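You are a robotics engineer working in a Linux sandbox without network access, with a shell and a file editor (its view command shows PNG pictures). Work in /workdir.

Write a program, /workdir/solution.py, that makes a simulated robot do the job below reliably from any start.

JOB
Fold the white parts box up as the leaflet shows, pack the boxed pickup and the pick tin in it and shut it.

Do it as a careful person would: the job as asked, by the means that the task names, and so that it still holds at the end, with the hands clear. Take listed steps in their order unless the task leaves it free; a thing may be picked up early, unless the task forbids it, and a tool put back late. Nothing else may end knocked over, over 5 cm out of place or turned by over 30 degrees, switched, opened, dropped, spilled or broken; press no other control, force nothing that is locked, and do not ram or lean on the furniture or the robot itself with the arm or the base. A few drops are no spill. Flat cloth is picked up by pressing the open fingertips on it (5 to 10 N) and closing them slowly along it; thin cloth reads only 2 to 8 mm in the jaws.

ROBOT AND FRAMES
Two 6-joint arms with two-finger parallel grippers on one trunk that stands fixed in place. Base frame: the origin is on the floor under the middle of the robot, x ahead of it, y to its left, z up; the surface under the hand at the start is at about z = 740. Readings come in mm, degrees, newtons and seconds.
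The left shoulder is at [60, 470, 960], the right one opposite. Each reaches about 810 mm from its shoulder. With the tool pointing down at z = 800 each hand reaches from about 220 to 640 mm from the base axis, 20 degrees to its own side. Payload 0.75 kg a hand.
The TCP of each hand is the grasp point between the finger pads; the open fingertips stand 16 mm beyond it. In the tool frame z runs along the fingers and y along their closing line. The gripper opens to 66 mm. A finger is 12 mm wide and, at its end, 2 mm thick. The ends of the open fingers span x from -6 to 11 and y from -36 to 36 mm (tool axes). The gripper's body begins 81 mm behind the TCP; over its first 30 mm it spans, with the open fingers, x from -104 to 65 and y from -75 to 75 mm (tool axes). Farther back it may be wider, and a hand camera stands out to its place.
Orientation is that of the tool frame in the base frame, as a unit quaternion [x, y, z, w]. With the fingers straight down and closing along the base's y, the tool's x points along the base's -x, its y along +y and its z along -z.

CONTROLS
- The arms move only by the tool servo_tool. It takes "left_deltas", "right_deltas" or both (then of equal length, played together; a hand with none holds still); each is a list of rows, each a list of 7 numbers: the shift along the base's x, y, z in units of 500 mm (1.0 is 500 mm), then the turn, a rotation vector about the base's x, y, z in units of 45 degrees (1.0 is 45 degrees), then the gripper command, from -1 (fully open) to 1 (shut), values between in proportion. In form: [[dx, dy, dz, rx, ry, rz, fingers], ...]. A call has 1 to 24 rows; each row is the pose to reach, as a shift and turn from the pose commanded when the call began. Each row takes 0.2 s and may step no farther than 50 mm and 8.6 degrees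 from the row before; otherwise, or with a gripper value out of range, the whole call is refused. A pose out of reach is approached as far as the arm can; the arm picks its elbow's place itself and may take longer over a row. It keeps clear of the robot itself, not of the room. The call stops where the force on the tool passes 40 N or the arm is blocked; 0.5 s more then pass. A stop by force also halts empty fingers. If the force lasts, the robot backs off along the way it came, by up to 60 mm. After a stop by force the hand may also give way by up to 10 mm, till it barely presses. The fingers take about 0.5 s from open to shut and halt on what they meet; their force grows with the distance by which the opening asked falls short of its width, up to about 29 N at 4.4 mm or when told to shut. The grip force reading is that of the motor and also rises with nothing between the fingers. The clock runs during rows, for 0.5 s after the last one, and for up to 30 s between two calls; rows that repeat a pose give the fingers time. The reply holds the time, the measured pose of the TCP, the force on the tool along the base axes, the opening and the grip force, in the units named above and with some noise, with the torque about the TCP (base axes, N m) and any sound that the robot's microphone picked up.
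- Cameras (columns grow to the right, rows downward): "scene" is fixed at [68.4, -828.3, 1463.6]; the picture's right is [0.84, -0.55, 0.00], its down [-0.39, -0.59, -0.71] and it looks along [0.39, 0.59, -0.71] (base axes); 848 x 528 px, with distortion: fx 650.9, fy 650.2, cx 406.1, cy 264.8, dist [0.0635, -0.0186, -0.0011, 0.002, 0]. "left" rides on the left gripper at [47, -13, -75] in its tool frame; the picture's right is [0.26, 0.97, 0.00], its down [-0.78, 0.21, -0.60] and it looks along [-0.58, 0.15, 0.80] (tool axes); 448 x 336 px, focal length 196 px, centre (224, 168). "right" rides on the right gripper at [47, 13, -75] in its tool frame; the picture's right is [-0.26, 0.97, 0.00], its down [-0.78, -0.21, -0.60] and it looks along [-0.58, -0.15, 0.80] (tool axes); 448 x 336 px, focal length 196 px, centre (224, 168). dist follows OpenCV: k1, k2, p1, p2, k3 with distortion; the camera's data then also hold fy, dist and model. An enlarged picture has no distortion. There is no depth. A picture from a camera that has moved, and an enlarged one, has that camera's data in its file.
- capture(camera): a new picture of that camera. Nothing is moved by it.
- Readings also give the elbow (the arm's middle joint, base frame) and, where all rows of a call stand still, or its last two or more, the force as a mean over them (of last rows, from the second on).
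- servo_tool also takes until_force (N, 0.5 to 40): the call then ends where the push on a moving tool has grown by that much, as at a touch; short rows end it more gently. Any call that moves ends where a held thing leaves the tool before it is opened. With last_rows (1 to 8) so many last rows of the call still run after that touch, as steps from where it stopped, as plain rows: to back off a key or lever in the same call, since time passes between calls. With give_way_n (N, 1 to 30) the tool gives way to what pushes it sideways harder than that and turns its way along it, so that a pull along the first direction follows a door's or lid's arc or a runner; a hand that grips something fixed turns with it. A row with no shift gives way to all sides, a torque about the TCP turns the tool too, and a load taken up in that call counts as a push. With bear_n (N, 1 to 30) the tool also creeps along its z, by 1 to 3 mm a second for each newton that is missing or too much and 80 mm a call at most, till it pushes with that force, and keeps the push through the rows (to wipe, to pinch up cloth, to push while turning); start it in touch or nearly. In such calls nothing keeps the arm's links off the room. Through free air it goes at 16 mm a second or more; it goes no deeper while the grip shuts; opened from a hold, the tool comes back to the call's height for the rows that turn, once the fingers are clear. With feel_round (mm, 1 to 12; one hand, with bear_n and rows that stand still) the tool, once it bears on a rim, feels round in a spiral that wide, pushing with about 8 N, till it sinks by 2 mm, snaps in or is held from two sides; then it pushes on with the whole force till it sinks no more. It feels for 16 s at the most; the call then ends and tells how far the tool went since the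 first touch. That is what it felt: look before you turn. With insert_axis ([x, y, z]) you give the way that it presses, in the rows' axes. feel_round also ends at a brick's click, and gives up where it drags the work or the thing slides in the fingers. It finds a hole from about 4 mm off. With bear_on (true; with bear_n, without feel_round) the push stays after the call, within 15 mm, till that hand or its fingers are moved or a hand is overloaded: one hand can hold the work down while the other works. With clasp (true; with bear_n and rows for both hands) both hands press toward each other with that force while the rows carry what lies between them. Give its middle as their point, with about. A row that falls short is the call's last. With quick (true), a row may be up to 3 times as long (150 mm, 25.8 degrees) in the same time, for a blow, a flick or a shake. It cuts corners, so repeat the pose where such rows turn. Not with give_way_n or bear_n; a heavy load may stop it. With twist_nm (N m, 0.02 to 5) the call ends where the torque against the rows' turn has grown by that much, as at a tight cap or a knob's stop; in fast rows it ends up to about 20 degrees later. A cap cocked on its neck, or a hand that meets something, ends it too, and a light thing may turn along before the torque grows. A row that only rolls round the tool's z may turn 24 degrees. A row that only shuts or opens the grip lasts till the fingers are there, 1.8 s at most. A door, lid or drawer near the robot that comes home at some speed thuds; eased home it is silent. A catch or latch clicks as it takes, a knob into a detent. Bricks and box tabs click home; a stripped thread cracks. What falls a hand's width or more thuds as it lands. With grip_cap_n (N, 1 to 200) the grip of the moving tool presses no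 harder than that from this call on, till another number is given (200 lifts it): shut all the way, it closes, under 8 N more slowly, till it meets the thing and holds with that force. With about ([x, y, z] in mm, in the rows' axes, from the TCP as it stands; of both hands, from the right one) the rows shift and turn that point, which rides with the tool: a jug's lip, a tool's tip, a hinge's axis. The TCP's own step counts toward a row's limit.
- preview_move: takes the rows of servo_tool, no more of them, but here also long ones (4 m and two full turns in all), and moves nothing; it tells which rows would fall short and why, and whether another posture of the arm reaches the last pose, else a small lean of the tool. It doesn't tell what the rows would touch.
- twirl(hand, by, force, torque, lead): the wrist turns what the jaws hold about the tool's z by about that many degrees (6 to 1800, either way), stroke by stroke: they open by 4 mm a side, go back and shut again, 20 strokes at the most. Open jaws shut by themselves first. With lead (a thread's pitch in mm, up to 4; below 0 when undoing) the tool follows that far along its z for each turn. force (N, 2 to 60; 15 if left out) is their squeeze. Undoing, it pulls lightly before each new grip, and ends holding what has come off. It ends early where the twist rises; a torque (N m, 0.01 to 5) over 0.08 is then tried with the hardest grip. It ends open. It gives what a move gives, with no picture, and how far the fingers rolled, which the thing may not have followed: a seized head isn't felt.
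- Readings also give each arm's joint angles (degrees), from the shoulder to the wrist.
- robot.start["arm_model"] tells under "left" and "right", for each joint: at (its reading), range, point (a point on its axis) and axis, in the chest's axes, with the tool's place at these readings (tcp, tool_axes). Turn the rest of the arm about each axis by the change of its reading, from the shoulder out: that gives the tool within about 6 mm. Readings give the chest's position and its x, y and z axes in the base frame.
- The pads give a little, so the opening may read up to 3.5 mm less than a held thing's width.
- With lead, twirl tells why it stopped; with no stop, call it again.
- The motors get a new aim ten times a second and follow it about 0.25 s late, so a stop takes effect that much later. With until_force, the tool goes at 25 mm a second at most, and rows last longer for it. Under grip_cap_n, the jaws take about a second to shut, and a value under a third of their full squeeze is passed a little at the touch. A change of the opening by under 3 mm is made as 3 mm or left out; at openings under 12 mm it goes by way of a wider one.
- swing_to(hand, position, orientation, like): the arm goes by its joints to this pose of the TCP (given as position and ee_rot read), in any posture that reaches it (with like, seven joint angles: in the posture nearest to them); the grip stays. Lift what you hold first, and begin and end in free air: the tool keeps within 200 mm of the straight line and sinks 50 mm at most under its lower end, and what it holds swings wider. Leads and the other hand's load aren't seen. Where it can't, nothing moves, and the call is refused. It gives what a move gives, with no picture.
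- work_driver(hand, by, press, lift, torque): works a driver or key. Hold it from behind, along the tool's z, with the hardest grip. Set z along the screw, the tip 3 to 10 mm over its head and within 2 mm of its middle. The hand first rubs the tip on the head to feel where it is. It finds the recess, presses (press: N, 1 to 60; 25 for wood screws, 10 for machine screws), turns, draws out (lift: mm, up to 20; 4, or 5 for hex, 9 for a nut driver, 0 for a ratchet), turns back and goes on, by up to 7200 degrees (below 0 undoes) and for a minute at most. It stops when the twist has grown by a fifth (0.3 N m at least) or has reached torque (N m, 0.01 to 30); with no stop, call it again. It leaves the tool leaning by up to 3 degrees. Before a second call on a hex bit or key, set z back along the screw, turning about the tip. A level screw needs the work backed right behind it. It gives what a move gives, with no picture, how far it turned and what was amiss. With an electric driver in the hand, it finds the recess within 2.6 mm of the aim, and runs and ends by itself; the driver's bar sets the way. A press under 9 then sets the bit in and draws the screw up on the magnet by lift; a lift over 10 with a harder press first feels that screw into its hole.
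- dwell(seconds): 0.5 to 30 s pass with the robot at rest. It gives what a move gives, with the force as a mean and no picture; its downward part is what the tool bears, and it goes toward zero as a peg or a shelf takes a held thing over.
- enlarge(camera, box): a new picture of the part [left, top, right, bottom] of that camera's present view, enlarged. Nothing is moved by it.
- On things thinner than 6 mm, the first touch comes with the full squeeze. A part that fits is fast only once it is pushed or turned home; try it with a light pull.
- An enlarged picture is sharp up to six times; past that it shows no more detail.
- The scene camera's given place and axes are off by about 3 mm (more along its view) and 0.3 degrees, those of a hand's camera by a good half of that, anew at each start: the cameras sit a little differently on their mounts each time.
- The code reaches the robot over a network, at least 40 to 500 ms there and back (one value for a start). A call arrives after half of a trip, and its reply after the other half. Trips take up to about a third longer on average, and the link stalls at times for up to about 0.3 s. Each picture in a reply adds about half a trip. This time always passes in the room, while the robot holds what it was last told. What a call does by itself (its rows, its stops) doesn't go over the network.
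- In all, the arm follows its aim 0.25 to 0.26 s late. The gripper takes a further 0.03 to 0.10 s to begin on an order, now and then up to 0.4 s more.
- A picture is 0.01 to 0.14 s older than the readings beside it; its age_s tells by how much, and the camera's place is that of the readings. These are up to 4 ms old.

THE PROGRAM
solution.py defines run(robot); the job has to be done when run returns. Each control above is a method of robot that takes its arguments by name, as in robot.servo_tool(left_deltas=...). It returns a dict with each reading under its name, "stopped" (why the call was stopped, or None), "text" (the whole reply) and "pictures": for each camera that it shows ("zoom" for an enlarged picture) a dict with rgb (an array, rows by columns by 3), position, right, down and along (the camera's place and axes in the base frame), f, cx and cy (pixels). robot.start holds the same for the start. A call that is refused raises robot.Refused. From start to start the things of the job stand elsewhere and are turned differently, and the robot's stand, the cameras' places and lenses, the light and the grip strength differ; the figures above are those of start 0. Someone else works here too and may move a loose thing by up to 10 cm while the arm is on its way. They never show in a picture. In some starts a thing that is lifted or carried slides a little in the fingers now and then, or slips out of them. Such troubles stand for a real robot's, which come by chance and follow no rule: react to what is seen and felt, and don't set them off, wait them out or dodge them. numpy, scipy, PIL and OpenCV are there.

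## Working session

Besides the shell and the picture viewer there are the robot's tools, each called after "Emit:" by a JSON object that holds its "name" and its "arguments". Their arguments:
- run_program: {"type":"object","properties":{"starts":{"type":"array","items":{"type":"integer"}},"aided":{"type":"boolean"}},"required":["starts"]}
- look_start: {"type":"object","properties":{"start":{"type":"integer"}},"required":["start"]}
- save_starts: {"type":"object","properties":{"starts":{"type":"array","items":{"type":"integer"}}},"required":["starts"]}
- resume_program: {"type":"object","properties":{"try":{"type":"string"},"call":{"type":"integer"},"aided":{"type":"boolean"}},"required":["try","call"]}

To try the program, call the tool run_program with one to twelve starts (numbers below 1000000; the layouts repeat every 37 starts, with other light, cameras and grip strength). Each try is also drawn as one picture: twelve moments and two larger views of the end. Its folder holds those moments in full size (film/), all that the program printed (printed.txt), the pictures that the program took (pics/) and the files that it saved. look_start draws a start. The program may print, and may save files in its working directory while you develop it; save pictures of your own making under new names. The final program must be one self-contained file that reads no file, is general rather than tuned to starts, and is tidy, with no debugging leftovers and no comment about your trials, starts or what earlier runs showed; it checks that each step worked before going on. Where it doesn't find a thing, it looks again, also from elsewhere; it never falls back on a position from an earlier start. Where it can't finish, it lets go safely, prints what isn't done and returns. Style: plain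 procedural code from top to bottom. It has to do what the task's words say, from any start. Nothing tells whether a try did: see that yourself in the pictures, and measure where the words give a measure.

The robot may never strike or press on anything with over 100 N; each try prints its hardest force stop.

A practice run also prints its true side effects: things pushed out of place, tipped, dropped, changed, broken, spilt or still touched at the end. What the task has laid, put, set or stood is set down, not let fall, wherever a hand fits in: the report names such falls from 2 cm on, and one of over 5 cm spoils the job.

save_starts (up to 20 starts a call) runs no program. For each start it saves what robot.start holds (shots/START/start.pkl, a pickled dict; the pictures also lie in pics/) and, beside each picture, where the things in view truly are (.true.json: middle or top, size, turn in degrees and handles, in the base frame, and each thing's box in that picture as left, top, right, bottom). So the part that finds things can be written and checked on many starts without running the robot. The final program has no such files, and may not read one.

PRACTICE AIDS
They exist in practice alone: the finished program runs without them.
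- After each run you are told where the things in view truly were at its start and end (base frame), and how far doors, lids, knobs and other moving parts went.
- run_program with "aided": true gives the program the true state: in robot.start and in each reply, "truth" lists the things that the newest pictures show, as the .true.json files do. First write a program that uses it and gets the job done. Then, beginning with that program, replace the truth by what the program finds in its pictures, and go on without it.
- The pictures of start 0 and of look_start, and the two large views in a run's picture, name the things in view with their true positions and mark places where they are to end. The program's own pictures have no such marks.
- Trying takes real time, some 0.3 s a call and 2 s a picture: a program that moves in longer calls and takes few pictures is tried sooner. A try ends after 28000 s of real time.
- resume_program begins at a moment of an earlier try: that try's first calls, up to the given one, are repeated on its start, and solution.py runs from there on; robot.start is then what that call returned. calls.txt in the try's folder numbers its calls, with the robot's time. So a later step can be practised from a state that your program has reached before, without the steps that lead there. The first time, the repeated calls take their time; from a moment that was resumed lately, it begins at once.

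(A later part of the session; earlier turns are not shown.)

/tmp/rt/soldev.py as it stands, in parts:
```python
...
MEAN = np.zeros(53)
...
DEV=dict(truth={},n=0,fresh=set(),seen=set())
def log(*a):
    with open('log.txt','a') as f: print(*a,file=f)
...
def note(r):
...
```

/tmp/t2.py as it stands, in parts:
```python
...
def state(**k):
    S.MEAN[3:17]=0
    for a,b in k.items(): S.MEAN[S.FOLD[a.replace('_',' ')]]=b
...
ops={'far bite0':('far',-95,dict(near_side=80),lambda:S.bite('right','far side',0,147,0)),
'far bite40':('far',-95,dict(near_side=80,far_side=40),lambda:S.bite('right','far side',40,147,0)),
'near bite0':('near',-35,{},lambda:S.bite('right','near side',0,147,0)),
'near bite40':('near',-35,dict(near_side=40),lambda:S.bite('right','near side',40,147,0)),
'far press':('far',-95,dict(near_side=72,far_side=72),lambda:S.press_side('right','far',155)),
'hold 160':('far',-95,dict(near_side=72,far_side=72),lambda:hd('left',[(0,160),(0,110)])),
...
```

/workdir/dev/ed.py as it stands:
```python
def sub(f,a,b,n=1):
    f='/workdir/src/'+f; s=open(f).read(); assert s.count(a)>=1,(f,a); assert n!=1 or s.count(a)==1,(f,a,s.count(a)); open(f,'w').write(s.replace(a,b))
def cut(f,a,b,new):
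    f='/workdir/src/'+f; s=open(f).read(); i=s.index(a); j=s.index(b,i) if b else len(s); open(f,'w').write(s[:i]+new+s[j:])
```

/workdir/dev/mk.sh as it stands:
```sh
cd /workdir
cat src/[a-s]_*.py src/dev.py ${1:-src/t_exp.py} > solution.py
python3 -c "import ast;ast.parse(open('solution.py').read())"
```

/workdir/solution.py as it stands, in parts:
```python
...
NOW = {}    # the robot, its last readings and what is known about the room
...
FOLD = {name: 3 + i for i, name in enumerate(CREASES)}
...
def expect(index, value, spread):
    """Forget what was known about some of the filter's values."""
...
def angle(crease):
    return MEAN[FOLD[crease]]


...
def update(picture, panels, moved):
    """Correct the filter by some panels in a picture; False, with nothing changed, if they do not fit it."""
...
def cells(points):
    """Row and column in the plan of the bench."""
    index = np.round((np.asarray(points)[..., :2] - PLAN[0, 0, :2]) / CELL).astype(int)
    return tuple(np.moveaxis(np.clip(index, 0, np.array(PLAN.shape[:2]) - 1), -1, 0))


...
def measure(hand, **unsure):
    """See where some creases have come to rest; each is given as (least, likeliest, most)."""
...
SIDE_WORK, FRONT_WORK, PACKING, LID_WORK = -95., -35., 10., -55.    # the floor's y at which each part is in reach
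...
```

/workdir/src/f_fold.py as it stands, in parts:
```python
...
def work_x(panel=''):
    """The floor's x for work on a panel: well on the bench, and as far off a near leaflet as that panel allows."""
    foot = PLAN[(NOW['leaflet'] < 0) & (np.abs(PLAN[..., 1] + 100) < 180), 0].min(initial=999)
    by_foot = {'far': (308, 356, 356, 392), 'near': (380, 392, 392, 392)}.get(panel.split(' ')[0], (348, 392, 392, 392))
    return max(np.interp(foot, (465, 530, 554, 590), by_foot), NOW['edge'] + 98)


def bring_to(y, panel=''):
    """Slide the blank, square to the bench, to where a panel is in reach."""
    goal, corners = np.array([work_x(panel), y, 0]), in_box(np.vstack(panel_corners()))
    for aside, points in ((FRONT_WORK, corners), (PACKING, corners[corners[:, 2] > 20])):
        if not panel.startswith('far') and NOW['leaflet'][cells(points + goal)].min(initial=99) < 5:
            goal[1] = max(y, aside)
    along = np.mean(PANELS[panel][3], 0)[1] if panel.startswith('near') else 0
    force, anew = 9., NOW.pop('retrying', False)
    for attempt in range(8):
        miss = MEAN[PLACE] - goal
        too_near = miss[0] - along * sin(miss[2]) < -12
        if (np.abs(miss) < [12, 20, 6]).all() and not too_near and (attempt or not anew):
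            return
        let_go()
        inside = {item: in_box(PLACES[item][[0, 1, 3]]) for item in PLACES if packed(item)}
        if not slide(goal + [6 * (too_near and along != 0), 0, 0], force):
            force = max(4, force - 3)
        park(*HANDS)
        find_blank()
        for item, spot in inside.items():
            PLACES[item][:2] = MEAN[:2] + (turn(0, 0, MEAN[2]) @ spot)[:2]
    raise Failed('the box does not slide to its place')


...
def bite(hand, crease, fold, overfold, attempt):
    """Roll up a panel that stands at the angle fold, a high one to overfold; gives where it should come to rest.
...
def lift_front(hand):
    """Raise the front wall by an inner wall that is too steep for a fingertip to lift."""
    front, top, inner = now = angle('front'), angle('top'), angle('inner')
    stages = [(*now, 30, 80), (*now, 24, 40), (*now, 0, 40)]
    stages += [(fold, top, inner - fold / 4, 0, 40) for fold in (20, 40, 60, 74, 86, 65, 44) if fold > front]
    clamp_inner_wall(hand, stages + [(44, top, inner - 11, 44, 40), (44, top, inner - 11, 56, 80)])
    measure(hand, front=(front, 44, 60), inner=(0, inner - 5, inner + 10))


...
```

```bash
cd /workdir; cat > /tmp/e3.py <<'E'
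exec(open('/workdir/dev/ed.py').read())
sub('f_fold.py',"stages += [(fold, top, inner - fold / 4, 0, 40) for fold in (20, 40, 60, 74, 86, 65, 44) if fold > front]","stages += [(fold, top, np.interp(fold, [0, 86], [inner, 8]), 0, 40) for fold in (20, 40, 60, 74, 86, 65, 44) if fold > front]")
sub('f_fold.py',"stages + [(44, top, inner - 11, 44, 40), (44, top, inner - 11, 56, 80)])","stages + [(44, top, .75 * inner, 44, 40), (44, top, .75 * inner, 56, 80)])")
sub('f_fold.py',"inner=(0, inner - 5, inner + 10))","inner=(0, .8 * inner, inner + 10))")
E
python3 /tmp/e3.py; sed -i '/^for name,(cl,y,st,f) in ops.items():/,$d' /tmp/t2.py; cp /tmp/t2.py /tmp/t5.py; cat >> /tmp/t5.py <<'E'
for name in ('far bite0','far bite40','far press','fb ear','hold l60','lift55'):
    cl,y,st,f=ops[name]; out=''
    for y in ((-200,-170,-140,-95,-50,-20,10) if name!='lift55' else (-53,-35,-17)):
        row=[]
        for x in ((288,300,312,324) if name!='lift55' else (336,380,392,404,422)):
            state(**st); S.MEAN[:3]=x,y,0
            try: f()
            except Got as g: row.append(int(g.args[0]))
        out+=f' y{y}:'+','.join(map(str,row))
    print(name.ljust(12),out)
E
python3 /tmp/t5.py
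```

```text
[np.float64(308.0), np.float64(348.0), np.float64(380.0)]
far bite0     y-200:25,14,6,-7 y-170:22,12,0,-12 y-140:18,7,-5,-17 y-95:12,0,-12,-24 y-50:25,15,7,-3 y-20:24,20,16,18 y10:24,20,17,12
far bite40    y-200:19,19,15,6 y-170:17,17,12,0 y-140:19,18,7,-5 y-95:19,12,0,-12 y-50:19,19,15,7 y-20:19,19,19,16 y10:19,19,19,16
far press     y-200:25,25,25,19 y-170:25,25,20,22 y-140:25,25,25,25 y-95:25,25,25,22 y-50:25,25,25,21 y-20:25,25,23,25 y10:25,25,25,24
fb ear        y-200:19,21,22,23 y-170:19,20,21,23 y-140:19,20,21,20 y-95:23,25,22,11 y-50:25,22,16,4 y-20:22,22,11,0 y10:23,17,5,-5
hold l60      y-200:25,25,25,25 y-170:25,24,22,25 y-140:25,25,25,25 y-95:25,25,25,25 y-50:25,25,25,25 y-20:25,25,25,25 y10:25,25,25,25
lift55        y-53:17,9,10,10,1 y-35:18,16,11,12,12 y-17:25,22,21,16,14
```

```bash
cd /workdir; cat > /tmp/e4.py <<'E'
exec(open('/workdir/dev/ed.py').read())
sub('f_fold.py',"{'far': (308, 356","{'far': (302, 356")
sub('f_fold.py','''        if not panel.startswith('far') and NOW['leaflet'][cells(points + goal)].min(initial=99) < 5:
            goal[1] = max(y, aside)
''','''        if not panel.startswith('far') and NOW['leaflet'][cells(points + goal)].min(initial=99) < 5:
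            goal[1] = max(y, aside)
    if goal[0] < 330:       # the hand then finds room only past the leaflet's end
        goal[1] = max(y, FRONT_WORK)
''')
E
python3 /tmp/e4.py; cat > src/t_exp.py <<'E'
whole_job=run
plain_curl=curl_inner_wall
def curl_inner_wall():
    plain_curl()
    if DEV.get('over'):
        DEV['over']=False
        for k in range(3):
            fold=angle('top')+angle('inner')
            if fold<35:
                log('OVERCURL',fold); bite('left','top',fold,100,0); expect(FOLD['top'],9,.5); measure('left',inner=(-10,angle('top'),56))
def run(robot):
    DEV.update(most=4); note(robot.start); DEV['calls']=0
    c=DEV['truth']['white parts box']['centre']
    DEV['over']=any(abs(c[0]-x)+abs(c[1]-y)<14 for x,y in ((477,-161),(450,-95),(405,-222)))
    log('OVER',DEV['over'],c)
    whole_job(robot)
E
sh dev/mk.sh; python3 -c "import solution"; python3 -m pyflakes solution.py 2>/dev/null | head
```

```text
(no output)
```

Emit:
{"name": "run_program", "arguments": {"starts": [32,34,71,60,67,97,90,61,76,79,83,69], "aided": true}}

```text
start 32: the program ran to its end; ended at 2036 s after 947 calls; force stops 0; side effects: none; picture: runs/079_start32/film.png
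truly, at the start (base frame, mm): white parts box middle [380.0, -82.0, 741.0], turned -175.0 degrees; boxed pickup middle [499.0, 181.0, 750.0], turned 1.0 degrees; white parts box inside top [380.0, -84.0, 743.0], turned -175.0 degrees; pick tin middle [324.0, 248.0, 749.0], turned -24.0 degrees; white parts box inner wall middle [365.0, 82.0, 741.0], turned to -0.0 degrees (shut 90.0, open 0.0); green power plug middle [433.0, 338.0, 745.0], turned -90.0 degrees; white parts box wall top middle [368.0, 54.0, 741.0], turned to -0.0 degrees (shut 90.0, open 0.0); green power lead middle [340.0, 371.0, 743.0]; white parts box front wall middle [370.0, 25.0, 741.0], turned to -0.0 degrees (shut 90.0, open 0.0); white parts box right side middle [268.0, -92.0, 741.0], turned to -0.0 degrees (shut 90.0, open 0.0); green power plug middle [433.0, 402.0, 745.0], turned -90.0 degrees; white parts box left front ear middle [482.0, 35.0, 741.0], turned to -0.0 degrees (shut 90.0, open 0.0); white parts box right front ear middle [259.0, 15.0, 741.0], turned to -0.0 degrees (shut 90.0, open 0.0); white parts box right back ear middle [278.0, -199.0, 741.0], turned to 0.0 degrees (shut 90.0, open 0.0); white parts box back wall middle [390.0, -189.0, 741.0], turned to -0.0 degrees (shut 90.0, open 0.0); red jack plug middle [423.0, 477.0, 747.0], turned -90.0 degrees
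truly, at the end (base frame, mm): white parts box middle [401.0, -41.0, 741.0], turned 175.0 degrees; white parts box inside top [400.0, -43.0, 743.0], turned 175.0 degrees; bush nut middle [291.0, -605.0, 753.0], turned -90.0 degrees; bush nut middle [291.0, -647.0, 753.0], turned -90.0 degrees; green power lead middle [340.0, 371.0, 743.0]; red jack plug middle [423.0, 477.0, 747.0], turned -90.0 degrees; bush nut middle [291.0, -689.0, 753.0], turned -90.0 degrees; green power plug middle [433.0, 402.0, 745.0], turned -90.0 degrees; peg board middle [274.0, -710.0, 749.0], turned -90.0 degrees; green power plug middle [433.0, 338.0, 745.0], turned -90.0 degrees; machine head middle [277.0, -883.0, 759.0], turned 90.0 degrees; machine head middle [277.0, -938.0, 759.0], turned 90.0 degrees
truly, parts that move: white parts box inner wall turns from 90 (shut) to 0 (open) degrees: -0 at the start, -0.2 to 110.6 on the way, 88.8 at the end; white parts box wall top turns from 90 (shut) to 0 (open) degrees: -0 at the start, -0.1 to 96.2 on the way, 90.4 at the end; white parts box front wall turns from 90 (shut) to 0 (open) degrees: -0 at the start, -0.2 to 90.5 on the way, 89.4 at the end; white parts box right side turns from 90 (shut) to 0 (open) degrees: -0 at the start, -0 to 157.8 on the way, 90.3 at the end; white parts box left front ear turns from 90 (shut) to 0 (open) degrees: -0 at the start, -49 to 172 on the way, 89.6 at the end; white parts box right front ear turns from 90 (shut) to 0 (open) degrees: -0 at the start, -58.6 to 172 on the way, 89.6 at the end; white parts box right back ear turns from 90 (shut) to 0 (open) degrees: 0 at the start, -58.9 to 172 on the way, 89.5 at the end; white parts box back wall turns from 90 (shut) to 0 (open) degrees: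 -0 at the start, -0.7 to 90.6 on the way, 87.7 at the end
The box is folded, packed and shut.

start 34: the program ran to its end; ended at 1358 s after 593 calls; force stops 0; side effects: none; picture: runs/079_start34/film.png
truly, at the start (base frame, mm): white parts box middle [274.0, -198.0, 741.0], turned -149.0 degrees; boxed pickup middle [546.0, 23.0, 750.0], turned -62.0 degrees; white parts box inside top [275.0, -200.0, 743.0], turned -149.0 degrees; leaflet middle [597.0, -274.0, 873.0], turned -78.0 degrees; white parts box lid middle [383.0, -377.0, 741.0], turned to 0.0 degrees (shut 90.0, open 0.0); white parts box back wall middle [330.0, -290.0, 741.0], turned to -0.0 degrees (shut 90.0, open 0.0); white parts box left lid wing middle [472.0, -327.0, 741.0], turned to 0.0 degrees (shut 90.0, open 0.0); white parts box left back ear middle [425.0, -231.0, 741.0], turned to 0.0 degrees (shut 90.0, open 0.0); wiring chart middle [636.0, 550.0, 873.0], turned -90.0 degrees; white parts box lid flap middle [434.0, -461.0, 741.0], turned to 0.0 degrees (shut 90.0, open 0.0); white parts box right lid wing middle [298.0, -433.0, 741.0], turned to 0.0 degrees (shut 90.0, open 0.0); white parts box right back ear middle [234.0, -348.0, 741.0], turned to 0.0 degrees (shut 90.0, open 0.0); white parts box left side middle [370.0, -140.0, 741.0], turned to 0.0 degrees (shut 90.0, open 0.0); white parts box right side middle [178.0, -257.0, 741.0], turned to 0.0 degrees (shut 90.0, open 0.0); red jack plug middle [323.0, 377.0, 747.0], turned -90.0 degrees; white parts box front wall middle [219.0, -107.0, 741.0], turned to -0.0 degrees (shut 90.0, open 0.0)
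truly, at the end (base frame, mm): white parts box middle [302.0, -36.0, 741.0], turned -180.0 degrees; boxed pickup middle [527.0, 193.0, 750.0], turned -90.0 degrees; white parts box inside top [302.0, -37.0, 743.0], turned -180.0 degrees; pick tin middle [408.0, 221.0, 749.0], turned -7.0 degrees; bush nut middle [191.0, -705.0, 753.0], turned -90.0 degrees; bush nut middle [191.0, -747.0, 753.0], turned -90.0 degrees; red jack plug middle [323.0, 377.0, 747.0], turned -90.0 degrees; bush nut middle [191.0, -789.0, 753.0], turned -90.0 degrees; peg board middle [174.0, -810.0, 749.0], turned -90.0 degrees; green power plug middle [333.0, 302.0, 745.0], turned -90.0 degrees; green power lead middle [240.0, 271.0, 743.0]; green power plug middle [333.0, 238.0, 745.0], turned -90.0 degrees; wiring chart middle [636.0, 550.0, 873.0], turned -90.0 degrees; machine head middle [176.0, -983.0, 759.0], turned 90.0 degrees; white parts box inner wall middle [302.0, 129.0, 742.0], turned to -0.1 degrees (shut 90.0, open 0.0); machine head middle [176.0, -1038.0, 759.0], turned 90.0 degrees
truly, parts that move: white parts box lid turns from 90 (shut) to 0 (open) degrees: 0 at the start, -0.2 to 0.1 on the way, -0 at the end; white parts box back wall turns from 90 (shut) to 0 (open) degrees: -0 at the start, -0.1 to 0.2 on the way, 0 at the end; white parts box left lid wing turns from 90 (shut) to 0 (open) degrees: 0 at the start, 0 to 0.4 on the way, 0.2 at the end; white parts box left back ear turns from 90 (shut) to 0 (open) degrees: 0 at the start, 0 to 0.4 on the way, 0.1 at the end; white parts box lid flap turns from 90 (shut) to 0 (open) degrees: 0 at the start, 0 to 0.3 on the way, 0.1 at the end; white parts box right lid wing turns from 90 (shut) to 0 (open) degrees: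 0 at the start, 0 to 0.3 on the way, 0.2 at the end; white parts box right back ear turns from 90 (shut) to 0 (open) degrees: 0 at the start, -55 to 0.1 on the way, -26.9 at the end; white parts box left side turns from 90 (shut) to 0 (open) degrees: 0 at the start, 0 to 0.5 on the way, 0.2 at the end
raise_sides: the right hand was stopped as it pressed
turn_ears_in: the far back ear does not stay in
turn_ears_in: the far back ear does not stay in
turn_ears_in: the far back ear does not stay in
turn_ears_in: the far back ear does not stay in
Not done: turn ears in, close front, raise wings and flap, pack, shut

start 71: the program ran to its end; ended at 1009 s after 457 calls; force stops 4, the hardest at 45 N; side effects: none; picture: runs/079_start71/film.png
truly, at the start (base frame, mm): white parts box middle [274.0, -198.0, 741.0], turned -149.0 degrees; boxed pickup middle [546.0, 23.0, 750.0], turned -62.0 degrees; white parts box inside top [275.0, -200.0, 743.0], turned -149.0 degrees; pick tin middle [370.0, 66.0, 749.0], turned -158.0 degrees; white parts box left front ear middle [314.0, -48.0, 741.0], turned to -0.0 degrees (shut 90.0, open 0.0); white parts box lid middle [383.0, -377.0, 741.0], turned to 0.0 degrees (shut 90.0, open 0.0); white parts box lid flap middle [434.0, -461.0, 741.0], turned to 0.0 degrees (shut 90.0, open 0.0); leaflet middle [597.0, -274.0, 873.0], turned -78.0 degrees; white parts box left lid wing middle [472.0, -327.0, 741.0], turned to 0.0 degrees (shut 90.0, open 0.0); white parts box right lid wing middle [298.0, -433.0, 741.0], turned to 0.0 degrees (shut 90.0, open 0.0); white parts box back wall middle [330.0, -290.0, 741.0], turned to -0.0 degrees (shut 90.0, open 0.0); white parts box left side middle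 [370.0, -140.0, 741.0], turned to 0.0 degrees (shut 90.0, open 0.0); white parts box left back ear middle [425.0, -231.0, 741.0], turned to 0.0 degrees (shut 90.0, open 0.0); white parts box right back ear middle [234.0, -348.0, 741.0], turned to 0.0 degrees (shut 90.0, open 0.0); white parts box inner wall middle [189.0, -58.0, 741.0], turned to -0.0 degrees (shut 90.0, open 0.0); white parts box wall top middle [204.0, -82.0, 741.0], turned to -0.0 degrees (shut 90.0, open 0.0)
truly, at the end (base frame, mm): white parts box middle [308.0, -37.0, 741.0], turned -178.0 degrees; boxed pickup middle [526.0, 188.0, 750.0], turned -90.0 degrees; white parts box inside top [308.0, -39.0, 743.0], turned -178.0 degrees; pick tin middle [406.0, 216.0, 749.0], turned -8.0 degrees; red jack plug middle [323.0, 377.0, 747.0], turned -90.0 degrees; white parts box lid flap middle [318.0, -344.0, 742.0], turned to 0.1 degrees (shut 90.0, open 0.0); green power plug middle [333.0, 302.0, 745.0], turned -90.0 degrees; green power lead middle [240.0, 271.0, 743.0]; white parts box lid middle [315.0, -247.0, 742.0], turned to -0.0 degrees (shut 90.0, open 0.0); white parts box right lid wing middle [213.0, -253.0, 742.0], turned to 0.2 degrees (shut 90.0, open 0.0); bush nut middle [191.0, -705.0, 753.0], turned -90.0 degrees; green power plug middle [333.0, 238.0, 745.0], turned -90.0 degrees; white parts box left lid wing middle [416.0, -246.0, 742.0], turned to 0.1 degrees (shut 90.0, open 0.0); bush nut middle [191.0, -747.0, 753.0], turned -90.0 degrees; wiring chart middle [636.0, 550.0, 873.0], turned -90.0 degrees; bush nut middle [191.0, -789.0, 753.0], turned -90.0 degrees
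truly, parts that move: white parts box left front ear turns from 90 (shut) to 0 (open) degrees: -0 at the start, -0 to 0.3 on the way, 0.2 at the end; white parts box lid turns from 90 (shut) to 0 (open) degrees: 0 at the start, -0.2 to 0 on the way, -0 at the end; white parts box lid flap turns from 90 (shut) to 0 (open) degrees: 0 at the start, 0 to 0.2 on the way, 0.1 at the end; white parts box left lid wing turns from 90 (shut) to 0 (open) degrees: 0 at the start, 0 to 0.1 on the way, 0.1 at the end; white parts box right lid wing turns from 90 (shut) to 0 (open) degrees: 0 at the start, 0 to 0.3 on the way, 0.2 at the end; white parts box back wall turns from 90 (shut) to 0 (open) degrees: -0 at the start, -0.1 to 0.2 on the way, 0 at the end; white parts box left side turns from 90 (shut) to 0 (open) degrees: 0 at the start, 0 to 0.3 on the way, 0.2 at the end; white parts box left back ear turns from 90 (shut) to 0 (open) degrees: 0 at the start, 0 to 0.4 on the way, 0.3 at the end
raise_sides: the right hand was stopped as it pressed
raise_sides: the far side does not stay upright
raise_sides: the far side does not stay upright
raise_sides: the far side does not stay upright
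Not done: raise sides, turn ears in, close front, raise wings and flap, pack, shut

start 60: the program ran to its end; ended at 1409 s after 629 calls; force stops 0; side effects: none; picture: runs/079_start60/film.png
truly, at the start (base frame, mm): white parts box middle [397.0, -102.0, 741.0], turned 179.0 degrees; boxed pickup middle [383.0, 270.0, 750.0], turned -114.0 degrees; white parts box inside top [397.0, -104.0, 743.0], turned 179.0 degrees; pick tin middle [516.0, 239.0, 749.0], turned 179.0 degrees; white parts box inner wall middle [401.0, 62.0, 741.0], turned to -0.0 degrees (shut 90.0, open 0.0); white parts box right front ear middle [288.0, 8.0, 741.0], turned to -0.0 degrees (shut 90.0, open 0.0); white parts box wall top middle [401.0, 34.0, 741.0], turned to -0.0 degrees (shut 90.0, open 0.0); white parts box right side middle [285.0, -100.0, 741.0], turned to -0.0 degrees (shut 90.0, open 0.0); white parts box front wall middle [400.0, 5.0, 741.0], turned to -0.0 degrees (shut 90.0, open 0.0); white parts box right back ear middle [283.0, -206.0, 741.0], turned to 0.0 degrees (shut 90.0, open 0.0); white parts box back wall middle [395.0, -209.0, 741.0], turned to -0.0 degrees (shut 90.0, open 0.0); white parts box left front ear middle [512.0, 3.0, 741.0], turned to -0.0 degrees (shut 90.0, open 0.0); green power lead middle [390.0, 421.0, 743.0]; white parts box right lid wing middle [291.0, -312.0, 741.0], turned to 0.0 degrees (shut 90.0, open 0.0); green power plug middle [483.0, 388.0, 745.0], turned -90.0 degrees; white parts box left side middle [510.0, -105.0, 741.0], turned to 0.0 degrees (shut 90.0, open 0.0)
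truly, at the end (base frame, mm): white parts box middle [396.0, 49.0, 741.0], turned 163.0 degrees; boxed pickup middle [383.0, 270.0, 750.0], turned -114.0 degrees; white parts box inside top [395.0, 47.0, 743.0], turned 163.0 degrees; pick tin middle [516.0, 239.0, 749.0], turned 179.0 degrees; green power lead middle [390.0, 421.0, 743.0]; bush nut middle [341.0, -555.0, 753.0], turned -90.0 degrees; bush nut middle [341.0, -597.0, 753.0], turned -90.0 degrees; red jack plug middle [473.0, 527.0, 747.0], turned -90.0 degrees; green power plug middle [483.0, 452.0, 745.0], turned -90.0 degrees; bush nut middle [341.0, -639.0, 753.0], turned -90.0 degrees; green power plug middle [483.0, 388.0, 745.0], turned -90.0 degrees; peg board middle [324.0, -660.0, 749.0], turned -90.0 degrees; white parts box lid flap middle [307.0, -245.0, 746.0], turned to 0.6 degrees (shut 90.0, open 0.0); white parts box wall top middle [429.0, 157.0, 785.0], turned to 31.2 degrees (shut 90.0, open 0.0); white parts box right front ear middle [364.0, 140.0, 767.0], turned to 89.4 degrees (shut 90.0, open 0.0); white parts box left lid wing middle [431.0, -184.0, 745.0], turned to 1.3 degrees (shut 90.0, open 0.0)
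truly, parts that move: white parts box inner wall turns from 90 (shut) to 0 (open) degrees: -0 at the start, -0.2 to 128.2 on the way, 74.3 at the end; white parts box right front ear turns from 90 (shut) to 0 (open) degrees: -0 at the start, -58.8 to 172 on the way, 89.4 at the end; white parts box wall top turns from 90 (shut) to 0 (open) degrees: -0 at the start, -0.5 to 68.7 on the way, 31.2 at the end; white parts box right side turns from 90 (shut) to 0 (open) degrees: -0 at the start, -0 to 157.7 on the way, 90.8 at the end; white parts box front wall turns from 90 (shut) to 0 (open) degrees: -0 at the start, -0.2 to 90.6 on the way, 51.9 at the end; white parts box right back ear turns from 90 (shut) to 0 (open) degrees: 0 at the start, -59.1 to 172 on the way, 93.6 at the end; white parts box back wall turns from 90 (shut) to 0 (open) degrees: -0 at the start, -0.8 to 16 on the way, 2 at the end; white parts box left front ear turns from 90 (shut) to 0 (open) degrees: -0 at the start, -51.5 to 172 on the way, 89.3 at the end
close_front: the inner wall does not go down
close_front: the left hand was stopped on its way
close_front: the tabs do not click home
close_front: the left hand was stopped on its way
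Not done: close front, raise wings and flap, pack, shut

start 67: the program ran to its end; ended at 1983 s after 942 calls; force stops 0; side effects: none; picture: runs/079_start67/film.png
truly, at the start (base frame, mm): white parts box middle [370.0, -53.0, 741.0], turned -20.0 degrees; boxed pickup middle [490.0, 355.0, 750.0], turned 97.0 degrees; white parts box inside top [370.0, -52.0, 743.0], turned -20.0 degrees; pick tin middle [357.0, 333.0, 749.0], turned 160.0 degrees; white parts box left side middle [265.0, -14.0, 741.0], turned to 0.0 degrees (shut 90.0, open 0.0); white parts box left front ear middle [227.0, -115.0, 741.0], turned to -0.0 degrees (shut 90.0, open 0.0); white parts box left back ear middle [302.0, 86.0, 741.0], turned to 0.0 degrees (shut 90.0, open 0.0); white parts box front wall middle [332.0, -154.0, 741.0], turned to -0.0 degrees (shut 90.0, open 0.0); white parts box back wall middle [407.0, 47.0, 741.0], turned to -0.0 degrees (shut 90.0, open 0.0); white parts box wall top middle [322.0, -181.0, 741.0], turned to -0.0 degrees (shut 90.0, open 0.0); green power lead middle [340.0, 471.0, 743.0]; white parts box left lid wing middle [349.0, 181.0, 741.0], turned to 0.0 degrees (shut 90.0, open 0.0); white parts box inner wall middle [312.0, -208.0, 741.0], turned to -0.0 degrees (shut 90.0, open 0.0); green power plug middle [433.0, 438.0, 745.0], turned -90.0 degrees; white parts box right side middle [475.0, -93.0, 741.0], turned to -0.0 degrees (shut 90.0, open 0.0); white parts box right front ear middle [437.0, -193.0, 741.0], turned to -0.0 degrees (shut 90.0, open 0.0)
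truly, at the end (base frame, mm): white parts box middle [399.0, -43.0, 741.0], turned 179.0 degrees; white parts box inside top [399.0, -44.0, 743.0], turned 179.0 degrees; bush nut middle [291.0, -505.0, 753.0], turned -90.0 degrees; bush nut middle [291.0, -547.0, 753.0], turned -90.0 degrees; green power lead middle [340.0, 471.0, 743.0]; bush nut middle [291.0, -589.0, 753.0], turned -90.0 degrees; green power plug middle [433.0, 502.0, 745.0], turned -90.0 degrees; green power plug middle [433.0, 438.0, 745.0], turned -90.0 degrees; peg board middle [274.0, -610.0, 749.0], turned -90.0 degrees; red jack plug middle [423.0, 577.0, 747.0], turned -90.0 degrees; machine head middle [276.0, -783.0, 759.0], turned 90.0 degrees; white parts box back wall middle [397.0, -125.0, 767.0], turned to 87.7 degrees (shut 90.0, open 0.0)
truly, parts that move: white parts box left side turns from 90 (shut) to 0 (open) degrees: 0 at the start, -0.1 to 159.9 on the way, 91.2 at the end; white parts box left front ear turns from 90 (shut) to 0 (open) degrees: -0 at the start, -65.7 to 172 on the way, 89.6 at the end; white parts box left back ear turns from 90 (shut) to 0 (open) degrees: 0 at the start, -65.9 to 172 on the way, 89.5 at the end; white parts box front wall turns from 90 (shut) to 0 (open) degrees: -0 at the start, -0.2 to 90.6 on the way, 89.5 at the end; white parts box back wall turns from 90 (shut) to 0 (open) degrees: -0 at the start, -0.3 to 90.7 on the way, 87.7 at the end; white parts box wall top turns from 90 (shut) to 0 (open) degrees: -0 at the start, -0 to 97.2 on the way, 94.4 at the end; white parts box left lid wing turns from 90 (shut) to 0 (open) degrees: 0 at the start, 0 to 170.9 on the way, 92.8 at the end; white parts box inner wall turns from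 90 (shut) to 0 (open) degrees: -0 at the start, -0.1 to 107.8 on the way, 84.8 at the end
raise_sides: the right hand was stopped as it pressed
The box is folded, packed and shut.

start 97: the program ran to its end; ended at 1638 s after 794 calls; force stops 0; side effects: none; picture: runs/079_start97/film.png
truly, at the start (base frame, mm): white parts box middle [397.0, -102.0, 741.0], turned 179.0 degrees; boxed pickup middle [383.0, 270.0, 750.0], turned -114.0 degrees; white parts box inside top [397.0, -104.0, 743.0], turned 179.0 degrees; pick tin middle [516.0, 239.0, 749.0], turned 179.0 degrees; white parts box right side middle [285.0, -100.0, 741.0], turned to -0.0 degrees (shut 90.0, open 0.0); white parts box inner wall middle [401.0, 62.0, 741.0], turned to -0.0 degrees (shut 90.0, open 0.0); white parts box right front ear middle [288.0, 8.0, 741.0], turned to -0.0 degrees (shut 90.0, open 0.0); white parts box front wall middle [400.0, 5.0, 741.0], turned to -0.0 degrees (shut 90.0, open 0.0); white parts box wall top middle [401.0, 34.0, 741.0], turned to -0.0 degrees (shut 90.0, open 0.0); white parts box right back ear middle [283.0, -206.0, 741.0], turned to 0.0 degrees (shut 90.0, open 0.0); white parts box back wall middle [395.0, -209.0, 741.0], turned to -0.0 degrees (shut 90.0, open 0.0); white parts box left side middle [510.0, -105.0, 741.0], turned to 0.0 degrees (shut 90.0, open 0.0); green power plug middle [483.0, 388.0, 745.0], turned -90.0 degrees; white parts box left front ear middle [512.0, 3.0, 741.0], turned to -0.0 degrees (shut 90.0, open 0.0); green power lead middle [390.0, 421.0, 743.0]; white parts box left back ear middle [507.0, -212.0, 741.0], turned to 0.0 degrees (shut 90.0, open 0.0)
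truly, at the end (base frame, mm): white parts box middle [393.0, -44.0, 741.0], turned 178.0 degrees; white parts box inside top [393.0, -46.0, 743.0], turned 178.0 degrees; bush nut middle [341.0, -555.0, 753.0], turned -90.0 degrees; bush nut middle [341.0, -597.0, 753.0], turned -90.0 degrees; green power lead middle [390.0, 421.0, 743.0]; bush nut middle [341.0, -639.0, 753.0], turned -90.0 degrees; red jack plug middle [473.0, 527.0, 747.0], turned -90.0 degrees; green power plug middle [483.0, 452.0, 745.0], turned -90.0 degrees; peg board middle [324.0, -660.0, 749.0], turned -90.0 degrees; green power plug middle [483.0, 388.0, 745.0], turned -90.0 degrees; white parts box right back ear middle [332.0, -120.0, 767.0], turned to 89.5 degrees (shut 90.0, open 0.0); white parts box back wall middle [390.0, -126.0, 767.0], turned to 87.7 degrees (shut 90.0, open 0.0); machine head middle [326.0, -833.0, 759.0], turned 90.0 degrees
truly, parts that move: white parts box right side turns from 90 (shut) to 0 (open) degrees: -0 at the start, -0 to 155.3 on the way, 89.7 at the end; white parts box inner wall turns from 90 (shut) to 0 (open) degrees: -0 at the start, -0.1 to 110.2 on the way, 84.7 at the end; white parts box right front ear turns from 90 (shut) to 0 (open) degrees: -0 at the start, -50.5 to 172 on the way, 89.6 at the end; white parts box front wall turns from 90 (shut) to 0 (open) degrees: -0 at the start, -0.2 to 90.6 on the way, 89.5 at the end; white parts box wall top turns from 90 (shut) to 0 (open) degrees: -0 at the start, -0 to 97.2 on the way, 94.4 at the end; white parts box right back ear turns from 90 (shut) to 0 (open) degrees: 0 at the start, -50.8 to 172 on the way, 89.5 at the end; white parts box back wall turns from 90 (shut) to 0 (open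) degrees: -0 at the start, -0.2 to 90.7 on the way, 87.7 at the end; white parts box left side turns from 90 (shut) to 0 (open) degrees: 0 at the start, 0 to 153.9 on the way, 89.8 at the end
raise_wings_and_flap: the right hand cannot reach its work
The box is folded, packed and shut.

start 90: the program ran to its end; ended at 1551 s after 744 calls; force stops 2, the hardest at 40 N; side effects: none; picture: runs/079_start90/film.png
truly, at the start (base frame, mm): white parts box middle [352.0, -209.0, 741.0], turned 167.0 degrees; boxed pickup middle [461.0, 70.0, 750.0], turned -19.0 degrees; white parts box inside top [352.0, -210.0, 743.0], turned 167.0 degrees; pick tin middle [493.0, 163.0, 749.0], turned -167.0 degrees; green power plug middle [383.0, 238.0, 745.0], turned -90.0 degrees; white parts box inner wall middle [388.0, -48.0, 741.0], turned to -0.0 degrees (shut 90.0, open 0.0); green power lead middle [290.0, 271.0, 743.0]; white parts box front wall middle [376.0, -104.0, 741.0], turned to -0.0 degrees (shut 90.0, open 0.0); white parts box right side middle [243.0, -184.0, 741.0], turned to -0.0 degrees (shut 90.0, open 0.0); white parts box right front ear middle [266.0, -79.0, 741.0], turned to -0.0 degrees (shut 90.0, open 0.0); white parts box wall top middle [382.0, -76.0, 741.0], turned to -0.0 degrees (shut 90.0, open 0.0); green power plug middle [383.0, 302.0, 745.0], turned -90.0 degrees; white parts box back wall middle [329.0, -313.0, 741.0], turned to -0.0 degrees (shut 90.0, open 0.0); white parts box right back ear middle [220.0, -289.0, 741.0], turned to 0.0 degrees (shut 90.0, open 0.0); white parts box left side middle [462.0, -233.0, 741.0], turned to 0.0 degrees (shut 90.0, open 0.0); white parts box left front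 ear middle [485.0, -128.0, 741.0], turned to -0.0 degrees (shut 90.0, open 0.0)
truly, at the end (base frame, mm): white parts box middle [388.0, -20.0, 742.0], turned 177.0 degrees; boxed pickup middle [319.0, 279.0, 753.0], turned -90.0 degrees; white parts box inside top [388.0, -21.0, 743.0], turned 177.0 degrees; pick tin middle [335.0, 204.0, 749.0], turned -123.0 degrees; red jack plug middle [373.0, 377.0, 747.0], turned -90.0 degrees; white parts box lid flap middle [371.0, -326.0, 742.0], turned to 0.9 degrees (shut 90.0, open 0.0); green power plug middle [392.0, 302.0, 746.0], turned -92.0 degrees; green power lead middle [300.0, 266.0, 742.0]; bush nut middle [241.0, -705.0, 753.0], turned -90.0 degrees; green power plug middle [390.0, 246.0, 746.0], turned -71.0 degrees; white parts box right lid wing middle [274.0, -226.0, 742.0], turned to 0.3 degrees (shut 90.0, open 0.0); white parts box lid middle [376.0, -229.0, 741.0], turned to 0.0 degrees (shut 90.0, open 0.0); bush nut middle [241.0, -747.0, 753.0], turned -90.0 degrees; white parts box left lid wing middle [477.0, -238.0, 742.0], turned to 1.1 degrees (shut 90.0, open 0.0); bush nut middle [241.0, -789.0, 753.0], turned -90.0 degrees; peg board middle [224.0, -810.0, 749.0], turned -90.0 degrees
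truly, parts that move: white parts box inner wall turns from 90 (shut) to 0 (open) degrees: -0 at the start, -0.1 to 121.9 on the way, 71.5 at the end; white parts box front wall turns from 90 (shut) to 0 (open) degrees: -0 at the start, -0.1 to 90.6 on the way, 43.2 at the end; white parts box right side turns from 90 (shut) to 0 (open) degrees: -0 at the start, -0 to 157.4 on the way, 91.2 at the end; white parts box right front ear turns from 90 (shut) to 0 (open) degrees: -0 at the start, -58.1 to 172 on the way, 93.3 at the end; white parts box wall top turns from 90 (shut) to 0 (open) degrees: -0 at the start, -0.1 to 66.5 on the way, 29.4 at the end; white parts box back wall turns from 90 (shut) to 0 (open) degrees: -0 at the start, -1.6 to 11 on the way, -0 at the end; white parts box right back ear turns from 90 (shut) to 0 (open) degrees: 0 at the start, -58.4 to 172 on the way, 90.6 at the end; white parts box left side turns from 90 (shut) to 0 (open) degrees: 0 at the start, 0 to 154.1 on the way, 90.4 at the end
close_front: the inner wall does not go down
close_front: the left hand was stopped on its way
close_front: the tabs do not click home
close_front: the tabs do not click home
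Not done: close front, raise wings and flap, pack, shut

start 61: the program ran to its end; ended at 2034 s after 869 calls; force stops 0; side effects: none; picture: runs/079_start61/film.png
truly, at the start (base frame, mm): white parts box middle [324.0, -196.0, 741.0], turned 178.0 degrees; boxed pickup middle [340.0, 98.0, 750.0], turned -65.0 degrees; white parts box inside top [324.0, -198.0, 743.0], turned 178.0 degrees; pick tin middle [422.0, 219.0, 749.0], turned 151.0 degrees; white parts box left side middle [436.0, -199.0, 741.0], turned to 0.0 degrees (shut 90.0, open 0.0); white parts box front wall middle [327.0, -89.0, 741.0], turned to -0.0 degrees (shut 90.0, open 0.0); white parts box back wall middle [321.0, -303.0, 741.0], turned to -0.0 degrees (shut 90.0, open 0.0); white parts box left front ear middle [439.0, -92.0, 741.0], turned to -0.0 degrees (shut 90.0, open 0.0); white parts box left back ear middle [433.0, -306.0, 741.0], turned to 0.0 degrees (shut 90.0, open 0.0); white parts box wall top middle [328.0, -60.0, 741.0], turned to -0.0 degrees (shut 90.0, open 0.0); white parts box right side middle [212.0, -193.0, 741.0], turned to -0.0 degrees (shut 90.0, open 0.0); white parts box inner wall middle [329.0, -32.0, 741.0], turned to -0.0 degrees (shut 90.0, open 0.0); green power plug middle [383.0, 288.0, 745.0], turned -90.0 degrees; white parts box right front ear middle [215.0, -85.0, 741.0], turned to -0.0 degrees (shut 90.0, open 0.0); white parts box right back ear middle [209.0, -300.0, 741.0], turned to 0.0 degrees (shut 90.0, open 0.0); leaflet middle [638.0, -267.0, 873.0], turned -91.0 degrees
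truly, at the end (base frame, mm): white parts box middle [395.0, -47.0, 741.0], turned 176.0 degrees; boxed pickup middle [360.0, -49.0, 753.0], turned 87.0 degrees; white parts box inside top [395.0, -48.0, 743.0], turned 176.0 degrees; pick tin middle [436.0, -36.0, 752.0], turned 27.0 degrees; red jack plug middle [373.0, 427.0, 747.0], turned -90.0 degrees; green power plug middle [383.0, 352.0, 745.0], turned -90.0 degrees; green power lead middle [290.0, 321.0, 743.0]; bush nut middle [241.0, -655.0, 753.0], turned -90.0 degrees; green power plug middle [383.0, 288.0, 745.0], turned -90.0 degrees; bush nut middle [241.0, -697.0, 753.0], turned -90.0 degrees; bush nut middle [241.0, -739.0, 753.0], turned -90.0 degrees; peg board middle [224.0, -760.0, 749.0], turned -90.0 degrees; white parts box back wall middle [390.0, -129.0, 767.0], turned to 87.7 degrees (shut 90.0, open 0.0); leaflet middle [640.0, -267.0, 873.0], turned -91.0 degrees; wiring chart middle [686.0, 600.0, 873.0], turned -90.0 degrees
truly, parts that move: white parts box left side turns from 90 (shut) to 0 (open) degrees: 0 at the start, 0 to 152.7 on the way, 90 at the end; white parts box front wall turns from 90 (shut) to 0 (open) degrees: -0 at the start, -0.2 to 90.6 on the way, 89.5 at the end; white parts box back wall turns from 90 (shut) to 0 (open) degrees: -0 at the start, -0.3 to 90.6 on the way, 87.7 at the end; white parts box left front ear turns from 90 (shut) to 0 (open) degrees: -0 at the start, -42.2 to 172 on the way, 89.6 at the end; white parts box left back ear turns from 90 (shut) to 0 (open) degrees: 0 at the start, -42.5 to 172 on the way, 89.5 at the end; white parts box wall top turns from 90 (shut) to 0 (open) degrees: -0 at the start, -0 to 98.3 on the way, 91.3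 at the end; white parts box right side turns from 90 (shut) to 0 (open) degrees: -0 at the start, -0 to 158.6 on the way, 91.1 at the end; white parts box inner wall turns from 90 (shut) to 0 (open) degrees: -0 at the start, -0.1 to 109.7 on the way, 87.9 at the end
The box is folded, packed and shut.

start 76: the program ran to its end; ended at 1828 s after 827 calls; force stops 4, the hardest at 40 N; side effects: none; picture: runs/079_start76/film.png
truly, at the start (base frame, mm): white parts box middle [472.0, -159.0, 741.0], turned 171.0 degrees; boxed pickup middle [593.0, 163.0, 750.0], turned 171.0 degrees; white parts box inside top [472.0, -160.0, 743.0], turned 171.0 degrees; pick tin middle [315.0, 100.0, 749.0], turned -12.0 degrees; white parts box right side middle [361.0, -141.0, 741.0], turned to -0.0 degrees (shut 90.0, open 0.0); white parts box right back ear middle [344.0, -246.0, 741.0], turned to 0.0 degrees (shut 90.0, open 0.0); white parts box right front ear middle [379.0, -35.0, 741.0], turned to -0.0 degrees (shut 90.0, open 0.0); white parts box back wall middle [455.0, -265.0, 741.0], turned to -0.0 degrees (shut 90.0, open 0.0); white parts box right lid wing middle [338.0, -352.0, 741.0], turned to 0.0 degrees (shut 90.0, open 0.0); white parts box front wall middle [489.0, -53.0, 741.0], turned to -0.0 degrees (shut 90.0, open 0.0); white parts box wall top middle [494.0, -24.0, 741.0], turned to -0.0 degrees (shut 90.0, open 0.0); white parts box inner wall middle [498.0, 4.0, 741.0], turned to -0.0 degrees (shut 90.0, open 0.0); white parts box lid middle [438.0, -365.0, 741.0], turned to 0.0 degrees (shut 90.0, open 0.0); green power plug middle [433.0, 338.0, 745.0], turned -90.0 degrees; green power lead middle [340.0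, 371.0, 743.0]; white parts box left side middle [583.0, -177.0, 741.0], turned to 0.0 degrees (shut 90.0, open 0.0)
truly, at the end (base frame, mm): white parts box middle [368.0, -36.0, 741.0], turned -175.0 degrees; boxed pickup middle [593.0, 163.0, 750.0], turned 171.0 degrees; white parts box inside top [368.0, -38.0, 743.0], turned -175.0 degrees; pick tin middle [316.0, 231.0, 749.0], turned 47.0 degrees; bush nut middle [291.0, -605.0, 753.0], turned -90.0 degrees; bush nut middle [291.0, -647.0, 753.0], turned -90.0 degrees; red jack plug middle [423.0, 477.0, 747.0], turned -90.0 degrees; green power lead middle [340.0, 371.0, 743.0]; green power plug middle [433.0, 402.0, 745.0], turned -90.0 degrees; peg board middle [274.0, -710.0, 749.0], turned -90.0 degrees; green power plug middle [433.0, 338.0, 745.0], turned -90.0 degrees; white parts box lid flap middle [393.0, -342.0, 742.0], turned to 0.2 degrees (shut 90.0, open 0.0); white parts box right lid wing middle [284.0, -256.0, 742.0], turned to 0.3 degrees (shut 90.0, open 0.0); white parts box lid middle [385.0, -245.0, 742.0], turned to -0.0 degrees (shut 90.0, open 0.0); machine head middle [276.0, -883.0, 759.0], turned 90.0 degrees; white parts box wall top middle [358.0, 79.0, 784.0], turned to 0.4 degrees (shut 90.0, open 0.0)
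truly, parts that move: white parts box right side turns from 90 (shut) to 0 (open) degrees: -0 at the start, -0 to 157 on the way, 90.9 at the end; white parts box right back ear turns from 90 (shut) to 0 (open) degrees: 0 at the start, -57.4 to 172 on the way, 93.5 at the end; white parts box right front ear turns from 90 (shut) to 0 (open) degrees: -0 at the start, -57.1 to 172 on the way, 94.9 at the end; white parts box back wall turns from 90 (shut) to 0 (open) degrees: -0 at the start, -1.7 to 3.4 on the way, 0 at the end; white parts box right lid wing turns from 90 (shut) to 0 (open) degrees: 0 at the start, 0 to 0.4 on the way, 0.3 at the end; white parts box front wall turns from 90 (shut) to 0 (open) degrees: -0 at the start, -0.2 to 90.5 on the way, 51.9 at the end; white parts box wall top turns from 90 (shut) to 0 (open) degrees: -0 at the start, -1.6 to 14.8 on the way, 0.4 at the end; white parts box inner wall turns from 90 (shut) to 0 (open) degrees: -0 at the start, -0.3 to 142.3 on the way, 84.2 at the end
close_front: the inner wall does not go down
close_front: the inner wall does not go down
close_front: the inner wall does not go down
close_front: the inner wall does not go down
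Not done: close front, raise wings and flap, pack, shut

start 79: the program ran to its end; ended at 1700 s after 717 calls; force stops 0; side effects: none; picture: runs/079_start79/film.png
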